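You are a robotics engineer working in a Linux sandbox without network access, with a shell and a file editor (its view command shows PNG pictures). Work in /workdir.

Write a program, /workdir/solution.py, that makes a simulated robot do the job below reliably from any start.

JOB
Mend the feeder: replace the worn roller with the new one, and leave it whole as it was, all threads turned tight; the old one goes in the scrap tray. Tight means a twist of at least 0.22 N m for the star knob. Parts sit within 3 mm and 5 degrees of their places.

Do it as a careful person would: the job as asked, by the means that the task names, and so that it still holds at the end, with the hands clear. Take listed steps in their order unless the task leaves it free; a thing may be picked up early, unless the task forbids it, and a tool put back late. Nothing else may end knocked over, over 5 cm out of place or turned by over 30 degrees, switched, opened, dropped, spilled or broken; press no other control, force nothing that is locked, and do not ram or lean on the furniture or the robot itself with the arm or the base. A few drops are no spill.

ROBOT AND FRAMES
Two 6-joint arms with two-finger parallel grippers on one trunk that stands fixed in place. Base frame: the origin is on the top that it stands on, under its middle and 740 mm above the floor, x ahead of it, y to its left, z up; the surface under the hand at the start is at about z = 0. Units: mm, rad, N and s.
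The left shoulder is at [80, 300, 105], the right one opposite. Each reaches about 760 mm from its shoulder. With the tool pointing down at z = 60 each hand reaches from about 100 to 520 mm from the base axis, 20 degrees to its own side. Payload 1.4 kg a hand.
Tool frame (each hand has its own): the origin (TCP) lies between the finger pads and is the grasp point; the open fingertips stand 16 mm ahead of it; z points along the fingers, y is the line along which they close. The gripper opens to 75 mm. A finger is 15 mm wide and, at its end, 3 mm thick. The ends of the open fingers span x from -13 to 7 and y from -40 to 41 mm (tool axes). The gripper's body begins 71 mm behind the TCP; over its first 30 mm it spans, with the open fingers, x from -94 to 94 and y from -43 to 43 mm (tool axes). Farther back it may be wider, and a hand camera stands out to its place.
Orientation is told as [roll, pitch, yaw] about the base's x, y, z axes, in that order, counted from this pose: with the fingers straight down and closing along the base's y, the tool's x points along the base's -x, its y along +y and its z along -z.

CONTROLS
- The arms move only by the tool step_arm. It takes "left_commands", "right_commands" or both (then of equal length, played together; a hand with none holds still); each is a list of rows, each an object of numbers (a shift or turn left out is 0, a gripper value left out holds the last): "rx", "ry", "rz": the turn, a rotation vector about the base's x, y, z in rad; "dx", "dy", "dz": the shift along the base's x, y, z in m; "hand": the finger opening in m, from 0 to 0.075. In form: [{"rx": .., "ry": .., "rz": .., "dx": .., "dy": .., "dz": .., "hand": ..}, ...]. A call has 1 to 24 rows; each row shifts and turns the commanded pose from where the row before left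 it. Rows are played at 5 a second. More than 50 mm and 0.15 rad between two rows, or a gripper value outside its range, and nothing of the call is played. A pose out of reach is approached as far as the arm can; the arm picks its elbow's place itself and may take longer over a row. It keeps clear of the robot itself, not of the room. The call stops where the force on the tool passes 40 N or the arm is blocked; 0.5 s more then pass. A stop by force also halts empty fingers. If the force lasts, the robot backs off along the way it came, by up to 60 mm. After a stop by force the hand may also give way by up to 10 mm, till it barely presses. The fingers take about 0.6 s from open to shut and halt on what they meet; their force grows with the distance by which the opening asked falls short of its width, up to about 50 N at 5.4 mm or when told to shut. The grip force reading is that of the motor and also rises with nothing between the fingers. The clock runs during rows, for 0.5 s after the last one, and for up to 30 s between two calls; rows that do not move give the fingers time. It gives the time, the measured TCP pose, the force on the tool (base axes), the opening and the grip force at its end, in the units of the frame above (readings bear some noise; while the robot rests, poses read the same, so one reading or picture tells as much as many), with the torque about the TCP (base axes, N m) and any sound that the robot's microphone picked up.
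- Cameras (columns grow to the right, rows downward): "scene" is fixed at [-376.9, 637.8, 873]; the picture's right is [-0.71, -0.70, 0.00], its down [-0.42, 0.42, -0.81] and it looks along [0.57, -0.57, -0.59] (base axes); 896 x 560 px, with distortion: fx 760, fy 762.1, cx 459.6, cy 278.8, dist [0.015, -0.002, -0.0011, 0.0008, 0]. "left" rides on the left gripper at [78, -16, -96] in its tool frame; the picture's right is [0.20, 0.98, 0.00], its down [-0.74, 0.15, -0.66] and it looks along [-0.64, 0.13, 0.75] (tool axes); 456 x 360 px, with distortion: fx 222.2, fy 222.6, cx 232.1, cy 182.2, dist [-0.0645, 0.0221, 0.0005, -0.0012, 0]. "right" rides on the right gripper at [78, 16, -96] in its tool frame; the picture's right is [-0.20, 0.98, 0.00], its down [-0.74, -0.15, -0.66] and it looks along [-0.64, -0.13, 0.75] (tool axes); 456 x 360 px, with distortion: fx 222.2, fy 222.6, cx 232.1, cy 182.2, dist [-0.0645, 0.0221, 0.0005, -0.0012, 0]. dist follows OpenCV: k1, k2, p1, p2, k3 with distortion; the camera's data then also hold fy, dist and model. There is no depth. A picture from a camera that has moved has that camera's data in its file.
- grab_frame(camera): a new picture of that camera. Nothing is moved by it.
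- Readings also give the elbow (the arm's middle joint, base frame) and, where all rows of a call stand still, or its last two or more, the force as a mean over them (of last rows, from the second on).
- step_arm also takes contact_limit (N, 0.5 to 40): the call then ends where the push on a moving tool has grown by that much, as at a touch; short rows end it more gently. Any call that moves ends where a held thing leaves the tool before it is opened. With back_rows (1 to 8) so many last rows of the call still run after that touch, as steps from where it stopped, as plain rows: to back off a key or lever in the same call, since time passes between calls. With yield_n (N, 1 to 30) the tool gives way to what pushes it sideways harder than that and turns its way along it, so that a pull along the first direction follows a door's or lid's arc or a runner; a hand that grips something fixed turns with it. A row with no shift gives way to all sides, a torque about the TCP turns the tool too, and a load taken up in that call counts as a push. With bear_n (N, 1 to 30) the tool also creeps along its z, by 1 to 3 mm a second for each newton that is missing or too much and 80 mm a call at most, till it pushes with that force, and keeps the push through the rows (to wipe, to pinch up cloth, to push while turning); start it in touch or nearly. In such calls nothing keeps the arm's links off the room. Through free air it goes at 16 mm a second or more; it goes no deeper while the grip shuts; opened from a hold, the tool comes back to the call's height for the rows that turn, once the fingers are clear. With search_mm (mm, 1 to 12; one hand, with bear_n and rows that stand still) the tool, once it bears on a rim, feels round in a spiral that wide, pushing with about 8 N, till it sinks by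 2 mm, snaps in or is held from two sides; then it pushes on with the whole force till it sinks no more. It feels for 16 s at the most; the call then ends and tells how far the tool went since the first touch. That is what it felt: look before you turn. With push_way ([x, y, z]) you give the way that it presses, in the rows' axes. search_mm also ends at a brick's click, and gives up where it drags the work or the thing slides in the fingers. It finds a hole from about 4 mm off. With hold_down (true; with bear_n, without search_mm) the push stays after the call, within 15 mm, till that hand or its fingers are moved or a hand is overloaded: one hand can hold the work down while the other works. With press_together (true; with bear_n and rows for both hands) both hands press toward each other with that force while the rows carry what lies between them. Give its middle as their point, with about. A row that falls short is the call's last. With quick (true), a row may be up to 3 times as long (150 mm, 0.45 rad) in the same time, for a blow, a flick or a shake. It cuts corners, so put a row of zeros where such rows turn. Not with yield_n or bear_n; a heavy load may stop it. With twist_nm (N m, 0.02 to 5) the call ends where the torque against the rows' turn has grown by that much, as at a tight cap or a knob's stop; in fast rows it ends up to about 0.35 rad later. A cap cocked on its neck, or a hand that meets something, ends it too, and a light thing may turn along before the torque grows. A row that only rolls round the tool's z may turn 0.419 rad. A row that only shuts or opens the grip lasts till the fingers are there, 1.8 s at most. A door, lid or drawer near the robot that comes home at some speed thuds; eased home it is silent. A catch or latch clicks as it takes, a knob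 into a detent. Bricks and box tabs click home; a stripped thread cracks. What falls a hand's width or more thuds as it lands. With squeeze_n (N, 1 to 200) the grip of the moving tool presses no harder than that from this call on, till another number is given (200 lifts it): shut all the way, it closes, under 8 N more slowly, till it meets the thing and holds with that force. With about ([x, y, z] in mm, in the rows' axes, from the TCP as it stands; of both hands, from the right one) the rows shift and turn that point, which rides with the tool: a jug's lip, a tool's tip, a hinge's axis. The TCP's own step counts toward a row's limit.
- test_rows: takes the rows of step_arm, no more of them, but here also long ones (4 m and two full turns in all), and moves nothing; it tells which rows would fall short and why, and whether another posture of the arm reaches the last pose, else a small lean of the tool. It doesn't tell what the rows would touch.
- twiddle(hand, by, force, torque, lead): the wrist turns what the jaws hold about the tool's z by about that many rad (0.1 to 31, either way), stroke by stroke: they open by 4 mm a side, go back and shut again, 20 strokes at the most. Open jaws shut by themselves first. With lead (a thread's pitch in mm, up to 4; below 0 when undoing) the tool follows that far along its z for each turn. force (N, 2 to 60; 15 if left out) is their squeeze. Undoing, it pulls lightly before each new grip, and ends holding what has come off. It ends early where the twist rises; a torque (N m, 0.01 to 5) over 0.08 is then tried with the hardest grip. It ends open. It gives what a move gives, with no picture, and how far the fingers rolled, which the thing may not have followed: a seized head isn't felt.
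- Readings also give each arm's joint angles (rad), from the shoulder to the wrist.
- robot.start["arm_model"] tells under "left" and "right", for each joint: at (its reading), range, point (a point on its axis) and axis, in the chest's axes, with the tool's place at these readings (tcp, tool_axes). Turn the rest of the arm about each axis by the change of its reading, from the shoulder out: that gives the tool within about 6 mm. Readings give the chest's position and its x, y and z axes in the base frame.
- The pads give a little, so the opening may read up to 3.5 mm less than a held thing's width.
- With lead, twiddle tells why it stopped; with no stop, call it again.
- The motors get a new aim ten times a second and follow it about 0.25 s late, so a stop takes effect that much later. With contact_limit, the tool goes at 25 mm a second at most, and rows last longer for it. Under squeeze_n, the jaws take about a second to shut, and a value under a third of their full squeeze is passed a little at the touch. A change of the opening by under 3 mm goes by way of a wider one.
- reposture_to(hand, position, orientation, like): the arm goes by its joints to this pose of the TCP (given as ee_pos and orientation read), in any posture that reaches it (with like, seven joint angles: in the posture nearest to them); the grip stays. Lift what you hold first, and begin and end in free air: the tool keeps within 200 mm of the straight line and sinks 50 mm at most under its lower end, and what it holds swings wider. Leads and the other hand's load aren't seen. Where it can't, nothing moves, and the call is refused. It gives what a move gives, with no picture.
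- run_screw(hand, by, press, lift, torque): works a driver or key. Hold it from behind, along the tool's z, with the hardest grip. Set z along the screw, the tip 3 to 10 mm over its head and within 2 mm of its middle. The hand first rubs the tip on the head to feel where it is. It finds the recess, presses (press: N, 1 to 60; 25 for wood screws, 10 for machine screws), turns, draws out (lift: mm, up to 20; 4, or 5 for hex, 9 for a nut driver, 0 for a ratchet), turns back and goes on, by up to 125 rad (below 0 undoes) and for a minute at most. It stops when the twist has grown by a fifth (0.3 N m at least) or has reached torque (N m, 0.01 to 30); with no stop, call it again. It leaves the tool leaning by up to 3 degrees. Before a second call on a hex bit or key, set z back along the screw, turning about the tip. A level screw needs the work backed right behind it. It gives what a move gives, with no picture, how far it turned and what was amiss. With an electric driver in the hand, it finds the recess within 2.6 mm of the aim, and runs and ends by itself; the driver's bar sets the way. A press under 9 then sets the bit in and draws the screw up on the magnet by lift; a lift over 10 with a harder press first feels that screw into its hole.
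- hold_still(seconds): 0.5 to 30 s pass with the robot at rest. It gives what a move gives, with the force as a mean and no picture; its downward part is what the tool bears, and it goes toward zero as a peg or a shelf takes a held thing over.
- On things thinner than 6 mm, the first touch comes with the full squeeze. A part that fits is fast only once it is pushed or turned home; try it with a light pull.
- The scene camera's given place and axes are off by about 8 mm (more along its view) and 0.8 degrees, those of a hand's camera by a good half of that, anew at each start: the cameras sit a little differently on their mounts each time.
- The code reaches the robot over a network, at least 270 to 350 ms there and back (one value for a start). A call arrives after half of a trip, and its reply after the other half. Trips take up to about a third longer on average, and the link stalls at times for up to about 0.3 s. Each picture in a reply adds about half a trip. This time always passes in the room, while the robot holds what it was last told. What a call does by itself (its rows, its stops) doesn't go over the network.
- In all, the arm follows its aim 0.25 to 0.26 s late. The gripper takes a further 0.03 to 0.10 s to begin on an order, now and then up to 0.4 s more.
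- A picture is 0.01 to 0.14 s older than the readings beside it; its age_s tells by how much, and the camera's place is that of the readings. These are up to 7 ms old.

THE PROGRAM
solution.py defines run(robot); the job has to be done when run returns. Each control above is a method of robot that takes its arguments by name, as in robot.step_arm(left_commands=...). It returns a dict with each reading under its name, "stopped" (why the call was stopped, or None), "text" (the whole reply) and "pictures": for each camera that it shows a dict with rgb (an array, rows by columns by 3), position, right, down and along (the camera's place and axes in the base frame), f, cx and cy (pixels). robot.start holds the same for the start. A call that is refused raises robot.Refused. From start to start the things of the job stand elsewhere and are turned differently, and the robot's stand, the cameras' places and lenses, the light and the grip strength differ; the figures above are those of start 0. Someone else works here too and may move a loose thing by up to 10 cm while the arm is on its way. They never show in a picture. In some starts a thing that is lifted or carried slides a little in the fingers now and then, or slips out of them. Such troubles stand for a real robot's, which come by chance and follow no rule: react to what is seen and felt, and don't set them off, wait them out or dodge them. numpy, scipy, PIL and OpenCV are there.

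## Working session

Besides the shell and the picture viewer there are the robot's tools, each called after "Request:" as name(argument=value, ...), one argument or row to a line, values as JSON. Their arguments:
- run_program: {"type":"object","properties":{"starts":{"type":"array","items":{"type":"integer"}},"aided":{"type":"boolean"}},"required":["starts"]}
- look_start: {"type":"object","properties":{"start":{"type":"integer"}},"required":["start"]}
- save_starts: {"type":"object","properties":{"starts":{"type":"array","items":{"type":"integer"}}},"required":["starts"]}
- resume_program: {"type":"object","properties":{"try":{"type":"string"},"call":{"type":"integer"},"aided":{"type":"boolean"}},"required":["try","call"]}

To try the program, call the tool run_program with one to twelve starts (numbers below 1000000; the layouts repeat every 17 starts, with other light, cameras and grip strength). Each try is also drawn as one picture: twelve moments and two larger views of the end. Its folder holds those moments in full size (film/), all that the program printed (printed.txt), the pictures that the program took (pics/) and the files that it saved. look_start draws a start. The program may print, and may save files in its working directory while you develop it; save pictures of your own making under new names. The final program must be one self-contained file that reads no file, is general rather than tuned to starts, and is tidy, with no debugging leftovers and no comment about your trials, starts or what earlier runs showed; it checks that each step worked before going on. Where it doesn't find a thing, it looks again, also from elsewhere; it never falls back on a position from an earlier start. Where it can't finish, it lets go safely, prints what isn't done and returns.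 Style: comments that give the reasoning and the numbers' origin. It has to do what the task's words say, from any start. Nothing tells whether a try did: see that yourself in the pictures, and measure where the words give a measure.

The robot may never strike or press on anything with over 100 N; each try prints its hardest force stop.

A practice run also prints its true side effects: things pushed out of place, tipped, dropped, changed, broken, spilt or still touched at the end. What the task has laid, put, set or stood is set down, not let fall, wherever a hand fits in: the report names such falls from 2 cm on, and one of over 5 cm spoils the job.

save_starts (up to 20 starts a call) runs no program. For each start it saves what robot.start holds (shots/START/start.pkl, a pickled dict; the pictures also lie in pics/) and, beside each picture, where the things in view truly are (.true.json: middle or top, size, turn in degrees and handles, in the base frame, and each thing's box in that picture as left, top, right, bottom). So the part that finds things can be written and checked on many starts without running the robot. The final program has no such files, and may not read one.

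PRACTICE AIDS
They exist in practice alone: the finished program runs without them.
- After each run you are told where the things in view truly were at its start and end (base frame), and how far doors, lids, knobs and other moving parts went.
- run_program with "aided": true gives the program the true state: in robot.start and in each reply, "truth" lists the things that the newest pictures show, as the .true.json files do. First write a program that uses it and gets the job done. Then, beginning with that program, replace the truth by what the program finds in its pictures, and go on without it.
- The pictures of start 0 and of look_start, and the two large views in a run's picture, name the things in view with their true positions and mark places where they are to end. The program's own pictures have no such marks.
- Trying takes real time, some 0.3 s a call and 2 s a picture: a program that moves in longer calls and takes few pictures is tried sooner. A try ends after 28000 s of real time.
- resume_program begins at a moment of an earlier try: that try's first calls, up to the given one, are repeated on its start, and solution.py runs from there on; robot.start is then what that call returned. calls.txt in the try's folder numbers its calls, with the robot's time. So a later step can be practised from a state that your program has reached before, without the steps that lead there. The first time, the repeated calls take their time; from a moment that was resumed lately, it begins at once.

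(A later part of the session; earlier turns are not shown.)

View /workdir/pics/a.png

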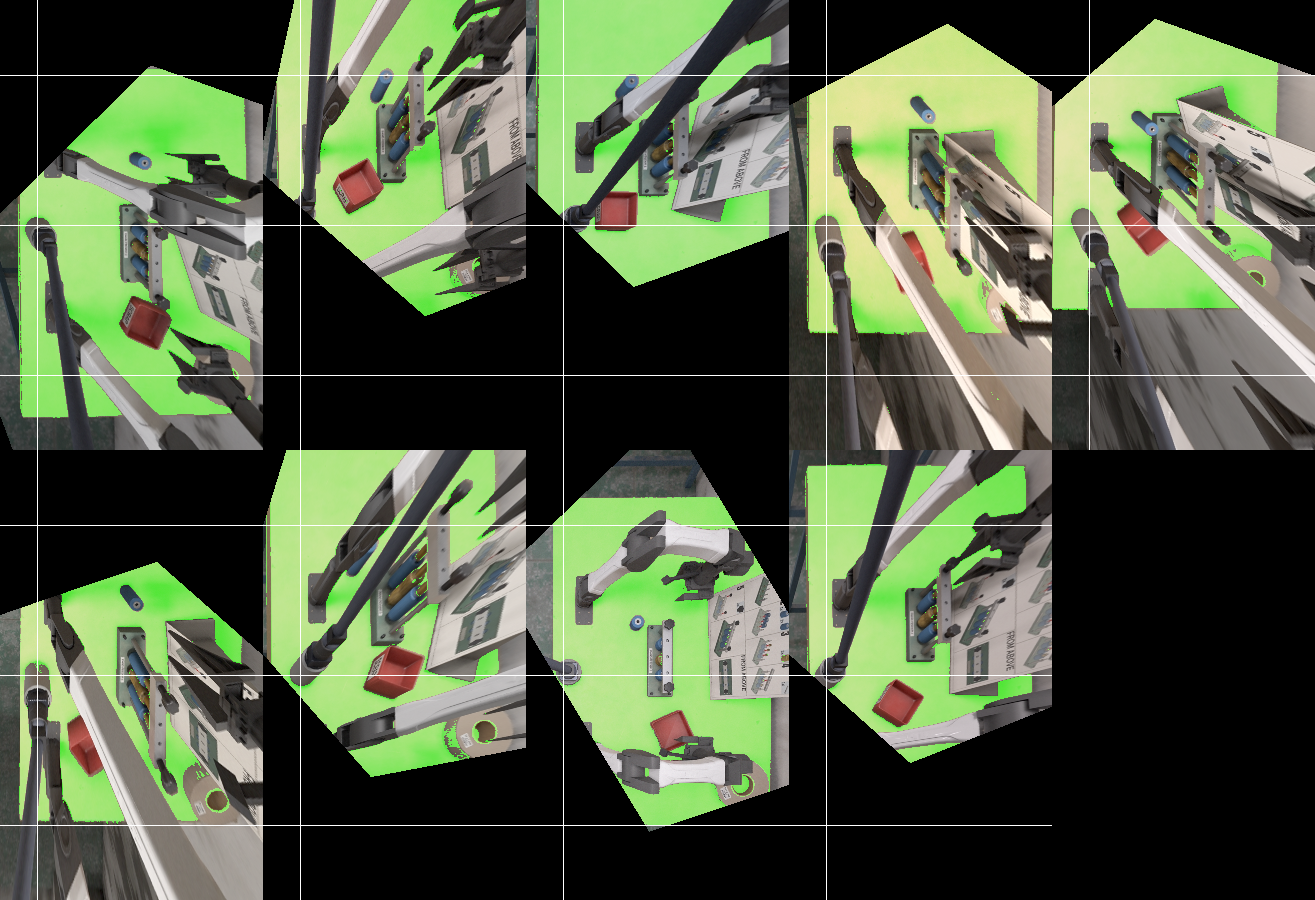

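```bash
cd /workdir; ls dev dev/parts runs; wc -l dev/parts/*; nproc; free -g
```

```text
dev:
Ts.pkl
Ts2.pkl
__pycache__
fits.pkl
mont.py
parts
t_b.py
t_ba.py
t_ba2.py
t_col.py
t_err.py
t_err2.py
t_fing.py
t_fit.py
t_lay.py
t_m2.py
t_model.py
t_mount.py
t_play.py
t_reach.py
t_rect.py
t_show.py
t_tri.py
t_z.py
xlib.py
xlib2.py
xlib3.py

dev/parts:
10_geom.py
20_cam.py
30_model.py
40_fit.py
50_arm.py

runs:
002_start1
003_start9
004_start0
004_start13
004_start16
004_start5
004_start7
004_start8
005_start9
006_start9
007_start9
008_start9
009_start9
010_start9
011_start9
012_start9
  130 dev/parts/10_geom.py
  100 dev/parts/20_cam.py
  100 dev/parts/30_model.py
  228 dev/parts/40_fit.py
  214 dev/parts/50_arm.py
  772 total
2
               total        used        free      shared  buff/cache   available
Mem:               3           0           3           0           0           3
Swap:              0           0           0
```

```bash
cd /workdir/dev/parts; cat 10_geom.py 20_cam.py 30_model.py
```

```text
import numpy as np
import cv2
from scipy.spatial import ConvexHull
from scipy.spatial.transform import Rotation

# ---------------------------------------------------------------- poses (4x4, mm and rad)

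UP = np.array([0.0, 0.0, 1.0])
TOOL_DOWN = np.diag([-1.0, 1.0, -1.0])      # the tool's axes at orientation [0, 0, 0]


def rot(vector):
    return cv2.Rodrigues(np.asarray(vector, float))[0]


def rotvec(matrix):
    return Rotation.from_matrix(matrix).as_rotvec()


def pose(axes=None, place=(0, 0, 0)):
    T = np.eye(4)
    if axes is not None:
        T[:3, :3] = axes
    T[:3, 3] = place
    return T


def inv(T):
    return pose(T[:3, :3].T, -T[:3, :3].T @ T[:3, 3])


def apply(T, points):
    return np.asarray(points, float) @ T[:3, :3].T + T[:3, 3]


def shifted(T, by):
    return pose(T[:3, :3], T[:3, 3] + by)


def unit(v):
    v = np.asarray(v, float)
    return v / np.maximum(np.linalg.norm(v, axis=-1, keepdims=True), 1e-12)


def wrap(angle, period=2 * np.pi):
    return (angle + period / 2) % period - period / 2


def tool_pose(place, yaw=0.0, lean=0.0):
    """Fingers down, turned by yaw, then leaned about their closing line (over 0: tips away from the camera)."""
    return pose(rot(yaw * UP) @ rot([0, -lean, 0]) @ TOOL_DOWN, place)


def yaw_of(T):
    """A tool's or a part's turn about the vertical, told by its y axis: the line that the grip closes along."""
    return np.arctan2(-T[0, 1], T[1, 1])


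def upright(place, yaw=0.0):
    return pose(rot(yaw * UP), place)


def tilt_of(T):
    return np.arccos(np.clip(T[2, 2], -1, 1))


def gap(A, B):
    """Shift and turn, both in base axes, that lead from pose A to pose B."""
    return B[:3, 3] - A[:3, 3], rotvec(B[:3, :3] @ A[:3, :3].T)


# ---------------------------------------------------------------- kinematics

class Chain:
    """One arm's joints as robot.start["arm_model"] tells them, moved into the base frame."""

    def __init__(self, model, chest):
        used = [i for i, axis in enumerate(model["axis"]) if np.linalg.norm(axis) > 0.5]
        self.used = used
        self.rest = np.array(model["at"])[used]
        self.range = np.array(model["range"])[used]
        self.points = np.array(model["point"])[used] + chest
        self.axes = unit(np.array(model["axis"])[used])
        u, _, vt = np.linalg.svd(np.array(model["tool_axes"]).T)
        self.tool = pose(u @ vt, np.array(model["tcp"]) + chest)

    def forward(self, q):
        """The tool's pose, and each joint's point and axis."""
        R, t = np.eye(3), np.zeros(3)
        points, axes = np.empty((6, 3)), np.empty((6, 3))
        for i in range(6):
            points[i], axes[i] = R @ self.points[i] + t, R @ self.axes[i]
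            step = rot(self.axes[i] * (q[i] - self.rest[i]))
            t = t + R @ (self.points[i] - step @ self.points[i])
            R = R @ step
        return pose(R, t) @ self.tool, points, axes

    @staticmethod
    def jacobian(T, points, axes):
        return np.vstack([np.cross(axes, T[:3, 3] - points).T, axes.T])

    def first_guess(self, T):
        q = self.rest.copy()
        offset = T[:3, 3] - self.points[0]
        heading = np.arctan2(offset[1], offset[0])
        rest = self.tool[:3, 3] - self.points[0]
        q[0] += (heading - np.arctan2(rest[1], rest[0])) * self.axes[0, 2]
        q[5] += wrap(yaw_of(T) - heading) * np.sign(self.axes[5, 2])
        return q

    def solve(self, T, near=None):
        """Joint angles for a tool pose in the elbow-up posture, ranges not minded; None if too far."""
        q = self.first_guess(T) if near is None else near
        weight = np.array([1, 1, 1, 200, 200, 200.0])
        for _ in range(25):
            now, points, axes = self.forward(q)
            miss = np.concatenate(gap(now, T)) * weight
            if np.linalg.norm(miss) < 0.05:
                return q
            J = self.jacobian(now, points, axes) * weight[:, None]
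            step = np.linalg.solve(J.T @ J + 4 * np.eye(6), J.T @ miss)
            q = q + step / max(1.0, np.abs(step).max() / 0.4)
        return None

    def room(self, q):
        """The least way (rad) that any joint has left; below 0 if out of reach."""
        return -1.0 if q is None else float(min((q - self.range[:, 0]).min(), (self.range[:, 1] - q).min()))

    def rates(self, q):
        return self.jacobian(*self.forward(q))

# ---------------------------------------------------------------- pictures

class View:
    """One picture with its lens and its place T (columns: right, down, along)."""

    def __init__(self, picture):
        self.rgb = np.ascontiguousarray(picture["rgb"])
        self.height, self.width = self.rgb.shape[:2]
        self.K = np.array([[picture["f"], 0, picture["cx"]],
                           [0, picture.get("fy", picture["f"]), picture["cy"]], [0, 0, 1.0]])
        self.dist = np.array(picture.get("dist", np.zeros(5)), float)
        u, _, vt = np.linalg.svd(np.array([picture["right"], picture["down"], picture["along"]], float).T)
        self.given = pose(u @ vt, picture["position"])
        self.T = self.given

    def pixels(self, local):
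        """Pixels of points that are given in the camera's own axes."""
        depth = np.maximum(local[..., 2], 1e-3)
        x, y = np.clip(local[..., 0] / depth, -3, 3), np.clip(local[..., 1] / depth, -3, 3)
        k1, k2, p1, p2, k3 = self.dist
        r2 = x * x + y * y
        radial = 1 + r2 * (k1 + r2 * (k2 + r2 * k3))
        u = x * radial + 2 * p1 * x * y + p2 * (r2 + 2 * x * x)
        v = y * radial + p1 * (r2 + 2 * y * y) + 2 * p2 * x * y
        return np.stack([u * self.K[0, 0] + self.K[0, 2], v * self.K[1, 1] + self.K[1, 2]], -1)

    def project(self, points):
        return self.pixels(apply(inv(self.T), points))

    def rays(self, pixels):
        """Directions through pixels, in the camera's own axes, with a depth of 1."""
        flat = cv2.undistortPoints(np.asarray(pixels, float).reshape(-1, 1, 2), self.K, self.dist)[:, 0]
        return np.column_stack([flat, np.ones(len(flat))])

    def on_level(self, pixels, z):
        """Where the rays through pixels meet the level plane at height z."""
        rays = self.rays(pixels) @ self.T[:3, :3].T
        reach = (z - self.T[2, 3]) / np.minimum(rays[:, 2], -1e-3)
        return self.T[:3, 3] + rays * reach[:, None]

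    def inside(self, pixels, border=1.0):
        u, v = pixels[..., 0], pixels[..., 1]
        return (u >= border) & (v >= border) & (u <= self.width - 1 - border) & (v <= self.height - 1 - border)


def sample(image, pixels):
    """An image's values at any array of pixels, interpolated."""
    flat = pixels.reshape(1, -1, 2).astype(np.float32)
    parts = [cv2.remap(image, flat[:, i:i + 30000], None, cv2.INTER_LINEAR, borderMode=cv2.BORDER_REPLICATE)[0]
             for i in range(0, flat.shape[1], 30000)]
    if not parts:
        return np.zeros(pixels.shape[:-1] + image.shape[2:], image.dtype)
    return np.concatenate(parts).reshape(pixels.shape[:-1] + image.shape[2:])


# Each material in log colour, counted from the bench top in the same picture, which cancels the
# light and the camera's cast: least and most brightness, log(R/G), log(B/G), and their spread.
MATERIALS = {
    "bench": (-1.1, 0.5, 0.00, 0.00, 0.030, 0.040),
    "green": (-1.3, 0.3, -0.26, 0.11, 0.055, 0.050),
    "blue": (-1.7, 0.3, -0.55, 0.52, 0.130, 0.130),
    "red": (-1.6, 0.2, 0.75, 0.22, 0.260, 0.090),
    "black": (-2.6, -0.65, -0.14, 0.21, 0.070, 0.080),
    "alu": (-0.6, 0.9, -0.13, 0.19, 0.060, 0.070),
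    "steel": (-1.0, 0.4, -0.15, 0.17, 0.060, 0.070),
    "white": (-0.4, 0.9, -0.16, 0.21, 0.040, 0.050),
    "worn": (-1.5, 0.1, 0.08, -0.34, 0.070, 0.130),
    "brass": (-1.5, 0.4, 0.13, -0.50, 0.090, 0.200),
}


def log_colour(rgb):
    logs = np.log(cv2.GaussianBlur(rgb.astype(np.float32), (0, 0), 0.7) + 8)   # 8 tames the grain in the dark
    return np.dstack([logs.mean(2), logs[..., 0] - logs[..., 1], logs[..., 2] - logs[..., 1]])


def bench_colour(view, raw):
    """The commonest orange among the pixels that look at the bench within the arms' reach."""
    grid = np.mgrid[2:view.width:4, 2:view.height:4].reshape(2, -1).T
    spot = view.on_level(grid, 0)
    colour = raw[grid[:, 1], grid[:, 0]]
    colour = colour[(np.abs(spot[:, 0] - 270) < 250) & (np.abs(spot[:, 1]) < 600) & (colour[:, 0] > 3.8)
                    & (colour[:, 2] < -0.03) & (colour[:, 1] < 0.45)]
    warmth = colour[:, 1] - colour[:, 2]
    if len(colour) < 300 or np.percentile(warmth, 85) < 0.15:
        return None
    middle = np.median(colour[warmth > np.percentile(warmth, 85) - 0.08], 0)
    for width in (0.08, 0.05, 0.04):
        near = np.linalg.norm(colour[:, 1:] - middle[1:], axis=1) < width
        if near.any():
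            middle = np.median(colour[near], 0)
    return middle


def likeness(colour, material):
    """From 0 to 1: how well colours suit a material."""
    low, high, a, b, spread_a, spread_b = MATERIALS[material]
    off = np.maximum(np.maximum(low - colour[..., 0], colour[..., 0] - high), 0) / 0.15
    return np.exp(-0.5 * (off ** 2 + ((colour[..., 1] - a) / spread_a) ** 2 + ((colour[..., 2] - b) / spread_b) ** 2))

# ---------------------------------------------------------------- shapes

class Solid:
    """A convex body of one material; the parts are unions of these."""

    def __init__(self, points, material):
        hull = ConvexHull(points)
        self.points = np.asarray(points, float)[hull.vertices]
        self.planes = hull.equations[np.unique(np.round(hull.equations, 3), axis=0, return_index=True)[1]]
        self.middle = (self.points.min(0) + self.points.max(0)) / 2
        self.radius = np.linalg.norm(self.points - self.middle, axis=1).max()
        self.material = material

    def hit(self, origin, rays):
        """How far each unit ray goes till it enters the body; inf if it misses."""
        result = np.full(len(rays), np.inf)
        to = self.middle - origin
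        near = np.flatnonzero(to @ to - (rays @ to) ** 2 < self.radius ** 2)
        if len(near):
            rate = rays[near] @ self.planes[:, :3].T
            rate[np.abs(rate) < 1e-9] = 1e-9
            t = -(self.planes[:, :3] @ origin + self.planes[:, 3]) / rate
            enter = np.where(rate < 0, t, -np.inf).max(1)
            leave = np.where(rate > 0, t, np.inf).min(1)
            result[near] = np.where((enter <= leave) & (enter > 0), enter, np.inf)
        return result


def turned(profile, material, at=(0, 0), sides=32, phase=0.0):
    """A body of revolution about an upright axis, from its (radius, height) pairs."""
    angles = phase + np.arange(sides) * 2 * np.pi / sides
    return Solid([[at[0] + r * np.cos(a), at[1] + r * np.sin(a), z] for r, z in profile for a in angles], material)


def rod(radius, low, high, material, at=(0, 0), bevel=0.0, sides=32):
    profile = [(radius, low + bevel), (radius, high - bevel)]
    if bevel:
        profile += [(radius - bevel, low), (radius - bevel, high)]
    return turned(profile, material, at, sides)


def block(low, high, material, bevel=0.0):
    low, high = np.array(low, float), np.array(high, float)
    points = []
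    for corner in np.ndindex(2, 2, 2):
        inward = bevel * (1 - 2 * np.array(corner))
        for axis in range(3):
            points.append(np.where(corner, high, low) + inward * (np.arange(3) != axis))
    return Solid(points, material)


class Item:
    """A part's solids and its pose."""

    def __init__(self, name, solids, T):
        self.name, self.solids, self.T = name, solids, T


# The feeder's own frame: origin on the bench under the middle shaft, y along the bar, the label
# toward -x. All sizes (mm) are measured on the parts from close pictures.
SHAFTS, STUDS = (-60.0, 0.0, 60.0), (-115.0, 115.0)
ROLLER_SEAT, COLLAR_SEAT, BAR_SEAT, KNOB_SEAT = 22.0, 64.0, 83.0, 97.0
SHAFT_TOP, STUD_TOP = 95.0, 107.5

FRAME = [block([-49.8, -144.4, 0], [49.8, 144.4, 16.3], "green", 2.7),
         block([-47.2, -50, 16], [-32.9, 50, 16.5], "white")]
FRAME += [turned([(6.2, 16), (6.2, 20.7)], "black", (x, y), 6) for x in (-35.9, 35.9) for y in (-134, 134)]
FRAME += [rod(9.8, 16, BAR_SEAT, "steel", (0, y)) for y in STUDS]
FRAME += [rod(4, BAR_SEAT, STUD_TOP, "steel", (0, y), 0.7, 16) for y in STUDS]
FRAME += [rod(5, 16, SHAFT_TOP, "steel", (0, y), 1.3, 16) for y in SHAFTS]

# The loose parts have their origin in the middle of their underside, and are gripped along their y.
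ROLLER = [rod(23.9, 0, 42, "blue", bevel=1.75), rod(13, -0.1, 42.1, "white"), rod(6, -0.2, 42.2, "black")]
WORN = [rod(22, 0, 42, "worn", bevel=2), rod(13, -0.1, 42.1, "white"), rod(6, -0.2, 42.2, "black")]
COLLAR = [rod(12, 0, 18, "brass")]
BAR = [block([-135, -16, 0], [135, 16, 14], "alu")]
BAR += [rod(5.5 if x in SHAFTS else 4.8, -0.05, 14.05, "black", (x, 0), sides=20) for x in SHAFTS + STUDS]
KNOB = [rod(10, 0, 13, "black"), rod(15, 13, 26, "black", bevel=1.5, sides=18)]
KNOB += [rod(6.5, 13, 26, "black", (12.5 * np.cos(a), 12.5 * np.sin(a)), 1.5, 16) for a in np.arange(6) * np.pi / 3]

# The left hand's fingers as its camera sees them, measured at several openings: from the root along
# the outer edge to the tip and back along the inner edge, y counted from the pad's face. The right
# hand is its mirror image.
FINGER_LINES = {
    -1: np.array([[7.2, -24.6, -56.9], [6.9, -6.4, -12.7], [6.3, -1.9, 15.0], [5.0, 0.7, 15.5],
                  [-8.7, 0.8, 12.3], [-59.1, -2.3, -41.6]]),
    1: np.array([[7.5, 22.4, -52.7], [7.1, 6.2, -12.4], [6.7, 1.7, 14.4], [4.3, 0.1, 16.5],
                 [-6.8, -0.4, 15.2], [-59.2, 3.0, -41.5]]),
}
# One finger and the gripper's body, a little too large, for what they hide.
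FINGER = {side: [Solid(np.array([[8, -1, 17], [8, 4, 17], [-10, -1, 17], [-10, 4, 17], [8, -1, -13], [8, 8, -13],
                                 [-37, 0, -13]]) * [1, side, 1], "black"),
                 Solid(np.array([[8, -1, -13], [8, 8, -13], [-37, 0, -13], [8, 27, -57], [8, 27, -75], [8, 0, -75],
                                 [-78, 1, -57], [-78, 27, -57]]) * [1, side, 1], "black")] for side in (-1, 1)}
PALM = [block([-90, -66, -95], [14, 66, -65], "black")]


def gripper_items(T, width):
    return [Item("hand", PALM, T)] + [Item("hand", FINGER[s], T @ pose(None, [0, s * width / 2, 0])) for s in (-1, 1)]
```

```bash
cd /workdir/dev/parts; cat 40_fit.py
```

```text
# ---------------------------------------------------------------- fitting shapes to pictures

def cast(view, items, pixels):
    """For each pixel the distance to what it sees, and that solid's number in the list of
    (item, solid) pairs that is returned with them; -1 stands for the bench."""
    rays = unit(view.rays(pixels)) @ view.T[:3, :3].T
    origin = view.T[:3, 3]
    depth = np.where(rays[:, 2] < 0, -origin[2] / np.minimum(rays[:, 2], -1e-6), 1e6)
    seen, pairs = np.full(len(pixels), -1), []
    for item in items:
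        local_origin, local_rays = apply(inv(item.T), origin), rays @ item.T[:3, :3]
        for solid in item.solids:
            distance = solid.hit(local_origin, local_rays)
            nearer = distance < depth
            depth[nearer], seen[nearer] = distance[nearer], len(pairs)
            pairs.append((item, solid))
    return depth, seen, pairs


def outline(view, item, solid, step):
    """Points (base frame) along a solid's silhouette, with their pixels and outward normals."""
    local = apply(inv(view.T) @ item.T, solid.points)
    if local[:, 2].min() < 5:
        return None
    flat = local[:, :2] / local[:, 2:]
    a = cv2.convexHull(flat.astype(np.float32), returnPoints=False)[:, 0]
    b = np.roll(a, -1)
    lengths = np.linalg.norm(flat[b] - flat[a], axis=1) * view.K[0, 0] + 1e-9
    ends = np.r_[0, np.cumsum(lengths)]
    count = int(np.clip(ends[-1] / step, 10, 600))
    along = (np.arange(count) + 0.5) * ends[-1] / count
    k = np.searchsorted(ends, along) - 1
    a, b, share = a[k], b[k], (along - ends[k]) / lengths[k]
    share = share * local[a, 2] / (share * local[a, 2] + (1 - share) * local[b, 2])   # undoes the perspective
    run = solid.points[b] - solid.points[a]
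    points = apply(item.T, solid.points[a] + share[:, None] * run)
    pixels = view.project(points)
    tangent = unit(view.project(points + 0.1 * unit(run) @ item.T[:3, :3].T) - pixels)
    keep = view.inside(pixels, 4)
    return points[keep], pixels[keep], np.column_stack([tangent[:, 1], -tangent[:, 0]])[keep]


def contrast(inner, outer):
    """The change of colour to expect from one material to another. Brightness counts only at
    black and white things: on the others it is mostly shading."""
    low, high, a, b = np.array(MATERIALS[outer][:4]) - np.array(MATERIALS[inner][:4])
    telling = {inner, outer} & {"black", "white"} and not {inner, outer} & {"blue", "worn", "brass", "red"}
    return np.array([0.35 * np.clip((low + high) / 2, -1, 1) if telling else 0.0, a, b])


def visible_edges(view, targets, items, step):
    """The stretches of the targets' outlines that nothing hides and that part two colours."""
    found = [(item, solid, outline(view, item, solid, step)) for item in targets for solid in item.solids]
    found = [entry for entry in found if entry[2] is not None and len(entry[2][0])]
    if not found:
        return None
    points, pixels, normals = (np.vstack([entry[2][k] for entry in found]) for k in range(3))
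    depth, seen, pairs = cast(view, items, np.vstack([pixels + k * normals for k in (-0.8, 0.8, 3.0)]))
    depth, seen = depth.reshape(3, -1), seen.reshape(3, -1)
    own = np.concatenate([[pairs.index((item, solid))] * len(line[0]) for item, solid, line in found])
    names = list(MATERIALS)
    kind = np.array([names.index(solid.material) for _, solid in pairs] + [names.index("bench")])
    of_hand = np.array([item.name == "hand" for item, _ in pairs] + [False])
    table = np.array([[contrast(inner, outer) for outer in names] for inner in names])
    change = table[kind[own], kind[seen[1]]]
    keep = ((seen[0] == own) & (depth[1] > depth[0] - 6) & (kind[seen[1]] == kind[seen[2]]) & ~of_hand[seen[2]]
            & (np.linalg.norm(change, axis=1) > 0.13))
    return (points[keep], pixels[keep], normals[keep], change[keep], own[keep]) if keep.sum() >= 6 else None


def find_edges(view, pixels, normals, change, reach):
    """How far out along each normal the expected edge lies (px), and whether there is one."""
    steps = np.arange(-reach - 2, reach + 2.01, 0.5)
    lines = pixels[:, None] + steps[None, :, None] * normals[:, None]
    side = np.column_stack([-normals[:, 1], normals[:, 0]])[:, None]
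    both = np.dstack([view.rgb.astype(np.float32)]), view.colour
    rgb, colour = ((sample(image, lines - side) + sample(image, lines) + sample(image, lines + side)) / 3
                   for image in both)
    slope = rgb[:, 4:-2] - rgb[:, 2:-4]
    grey = slope.mean(2)
    slope = np.sqrt(grey ** 2 + 3 * ((slope - grey[..., None]) ** 2).sum(2))   # hue counts more than shading
    across = (colour[:, 7:-1] + colour[:, 8:] - colour[:, 1:-7] - colour[:, :-8]) * [0.175, 0.5, 0.5]
    agree = np.clip((across * change[:, None]).sum(2) / (change ** 2).sum(1)[:, None], 0, 0.8)
    before, here, after, steps = slope[:, :-2], slope[:, 1:-1], slope[:, 2:], steps[4:-4]
    score = agree * np.sqrt(np.minimum(here, 40)) * np.exp(-0.5 * (steps / reach) ** 2)
    score[(here < before) | (here < after) | (here < 3) | (agree < 0.25)] = 0
    best = np.arange(len(pixels)), score.argmax(1)
    bend = np.minimum(before[best] - 2 * here[best] + after[best], -1e-6)
    return steps[best[1]] + 0.25 * (before[best] - after[best]) / bend, score[best] > 0


def twist_pose(twist, pivot):
    """The motion that shifts by twist[:3] and turns by twist[3:] about the pivot."""
    R = rot(twist[3:])
    return pose(R, pivot + twist[:3] - R @ pivot)


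def twist_of(motion, pivot):
    return np.r_[apply(motion, pivot) - pivot, rotvec(motion[:3, :3])]


class Fit:
    """What a picture tells of a pose: the share of the outline that was found in it, how many
    points that are, and the information (inverse covariance) on a twist about the pivot."""
    share, count, info = 0.0, 0, np.zeros((6, 6))


def align(view, targets, items, pivot, spread, reaches, start=None, camera=False, step=3.0):
    """Moves the targets (or, with camera, the camera and the items named "hand" or "held") till
    their outlines lie on the picture's edges. spread is the covariance of that motion as a twist
    about the pivot, and start the twist by which they have been moved already."""
    fit, prior = Fit(), np.linalg.inv(spread)
    done = np.eye(4) if start is None else twist_pose(start, pivot)
    for reach in reaches:
        edges = visible_edges(view, targets, items, step)
        if edges is None:
            return Fit()
        points, pixels, normals, change, own = edges
        offset, found = find_edges(view, pixels, normals, change, reach)
        rates = np.empty((len(points), 6))
        for k in range(6):
            nudge = np.eye(6)[k] * (0.05 if k < 3 else 5e-4)
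            moved = view.project(apply(twist_pose(-nudge if camera else nudge, pivot), points))
            rates[:, k] = ((moved - pixels) * normals).sum(1) / nudge[k]
        # Edges are found to 0.3 px, but some ten neighbours share an error, so each counts as 1 px.
        so_far, twist = twist_of(done, pivot), np.zeros(6)
        for scale in np.geomspace(max(reach, 1.0), max(0.5, reach / 5), 6):
            weight = found / (1 + ((offset - rates @ twist) / scale) ** 2)
            info = rates.T @ (rates * weight[:, None])
            twist = np.linalg.solve(info + prior, rates.T @ (weight * offset) - prior @ so_far)
        motion = twist_pose(twist, pivot)
        done = motion @ done
        if camera:
            view.T = motion @ view.T
        for item in items:
            if item.name in ("hand", "held") if camera else item in targets:
                item.T = motion @ item.T
        good = found & (np.abs(offset - rates @ twist) < 1.0)
        fit.share, fit.count, fit.info = good.mean(), int(good.sum()), info
        fit.edges = pixels + offset[:, None] * normals, good, own
    return fit


def likeness_map(view, material, hidden, cell):
    """How much each cell of the picture speaks for (over 0) or against a material."""
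    value = likeness(view.colour, material).astype(np.float32)
    value = cv2.resize(value, (view.width // cell, view.height // cell), interpolation=cv2.INTER_AREA)
    return np.where(hidden, 0, np.minimum(value, 0.6) - 0.2).astype(np.float32)


def cells(view, cell, border=0):
    rows, columns = view.height // cell + 2 * border, view.width // cell + 2 * border
    grid = np.stack(np.meshgrid(np.arange(columns), np.arange(rows)), -1)
    return ((grid - border + 0.5) * cell - 0.5).reshape(-1, 2), (rows, columns)


def rough_turn(view, targets, items, span, cell=4):
    """The turn of a hand's camera (base axes), within span px, that best lays the targets' colours
    on the picture's. From afar a wrong place of the camera looks the same as a turn."""
    border = int(np.ceil(span / cell))
    pixels, shape = cells(view, cell)
    _, seen, _ = cast(view, [item for item in items if item.name in ("hand", "held")], pixels)
    hidden = (seen >= 0).reshape(shape)
    pixels, shape = cells(view, cell, border)
    _, seen, pairs = cast(view, [item for item in items if item.name not in ("hand", "held")], pixels)
    worth = {"blue": 2.0, "green": 1.0, "black": 1.5, "alu": 0.7, "white": 1.5, "worn": 2.0}
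    layers = {m: np.array([item in targets and solid.material == m for item, solid in pairs] + [False])[seen]
              .reshape(shape) * np.float32(w) for m, w in worth.items()}
    around = cv2.dilate((sum(layers.values()) > 0).astype(np.uint8), np.ones((7, 7), np.uint8))
    layers["bench"] = (around * (seen < 0).reshape(shape)).astype(np.float32) * 0.7
    maps = {m: likeness_map(view, m, hidden, cell) for m in layers}
    centre = (view.K[:2, 2] + 0.5) / cell - 0.5 + border
    best = (-np.inf, None)
    for roll in np.radians([0, -3, 3, -6, 6]):
        warp = cv2.getRotationMatrix2D(tuple(centre), np.degrees(roll), 1.0)
        score = sum(cv2.matchTemplate(cv2.warpAffine(layers[m], warp, shape[::-1]), maps[m], cv2.TM_CCORR)
                    for m in layers)
        _, top, _, at = cv2.minMaxLoc(score)
        if top > best[0]:
            best = top, (np.array(at) - border) * cell, roll, warp
    # The turn that carries the layers' pixels to where they were found, fitted over those pixels.
    _, shift, roll, warp = best
    was = pixels[(around > 0).ravel()][::7]
    if len(was) < 3:
        return np.zeros(3)
    now = ((((was + 0.5) / cell - 0.5 + border) @ warp[:, :2].T + warp[:, 2]) - border + 0.5) * cell - 0.5 - shift
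    turn = Rotation.align_vectors(unit(view.rays(was)), unit(view.rays(now)))[0].as_rotvec()
    return view.T[:3, :3] @ turn


def fit_mount(shots, mount, mirrored):
    """The camera's pose in the tool frame, from the fingers' outlines in pictures at known openings.
    The given mount is some 5 mm off, which would go straight into every grip."""
    flip = np.array([1, -1 if mirrored else 1, 1])

    def lines(width):
        points, runs, sides = [], [], []
        for side, line in FINGER_LINES.items():
            for k, count in enumerate((12, 7, 2, 4, 14)[:5 if width > 60 else 3]):
                share = (np.arange(count) + 0.5) / count * (0.8 if k == 4 else 0.86) + (0 if k == 4 else 0.07)
                points.append(line[k] + [0, side * width / 2, 0] + share[:, None] * (line[k + 1] - line[k]))
                runs += [unit(line[k + 1] - line[k])] * count
                sides += [-side * flip[1]] * count
        return np.vstack(points) * flip, np.array(runs) * flip, np.array(sides)

    prior = np.diag([1 / 4.0 ** 2] * 3 + [1 / 0.004 ** 2] * 3)
    total, share = np.zeros(6), 0.0
    for reach in (22, 16, 10, 6, 4, 3, 2):
        rates, offsets = [], []
        for view, width in shots:
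            points, runs, sides = lines(width)
            at = lambda twist: view.pixels(apply(inv(twist_pose(twist, mount[:3, 3]) @ mount), points))
            pixels = at(total)
            tangent = unit(view.pixels(apply(inv(twist_pose(total, mount[:3, 3]) @ mount), points + 0.1 * runs)) - pixels)
            normals = np.column_stack([tangent[:, 1], -tangent[:, 0]]) * sides[:, None]
            offset, found = find_edges(view, pixels, normals, np.tile([0.3, 0.03, -0.03], (len(points), 1)), reach)
            nudges = np.diag([0.05] * 3 + [5e-4] * 3)
            rates.append(np.column_stack([((at(total + n) - pixels) * normals).sum(1) / n.sum() for n in nudges])[found])
            offsets.append(offset[found])
        rates, offsets, twist = np.vstack(rates), np.concatenate(offsets), np.zeros(6)
        for scale in np.geomspace(reach, max(0.4, reach / 5), 6):
            weight = 2 / (1 + ((offsets - rates @ twist) / scale) ** 2)
            twist = np.linalg.solve(rates.T @ (rates * weight[:, None]) + prior,
                                    rates.T @ (weight * offsets) - prior @ total)
        total = total + twist
        share = (np.abs(offsets - rates @ twist) < 1).sum() / sum(len(lines(width)[0]) for _, width in shots)
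    return twist_pose(total, mount[:3, 3]) @ mount, share
```

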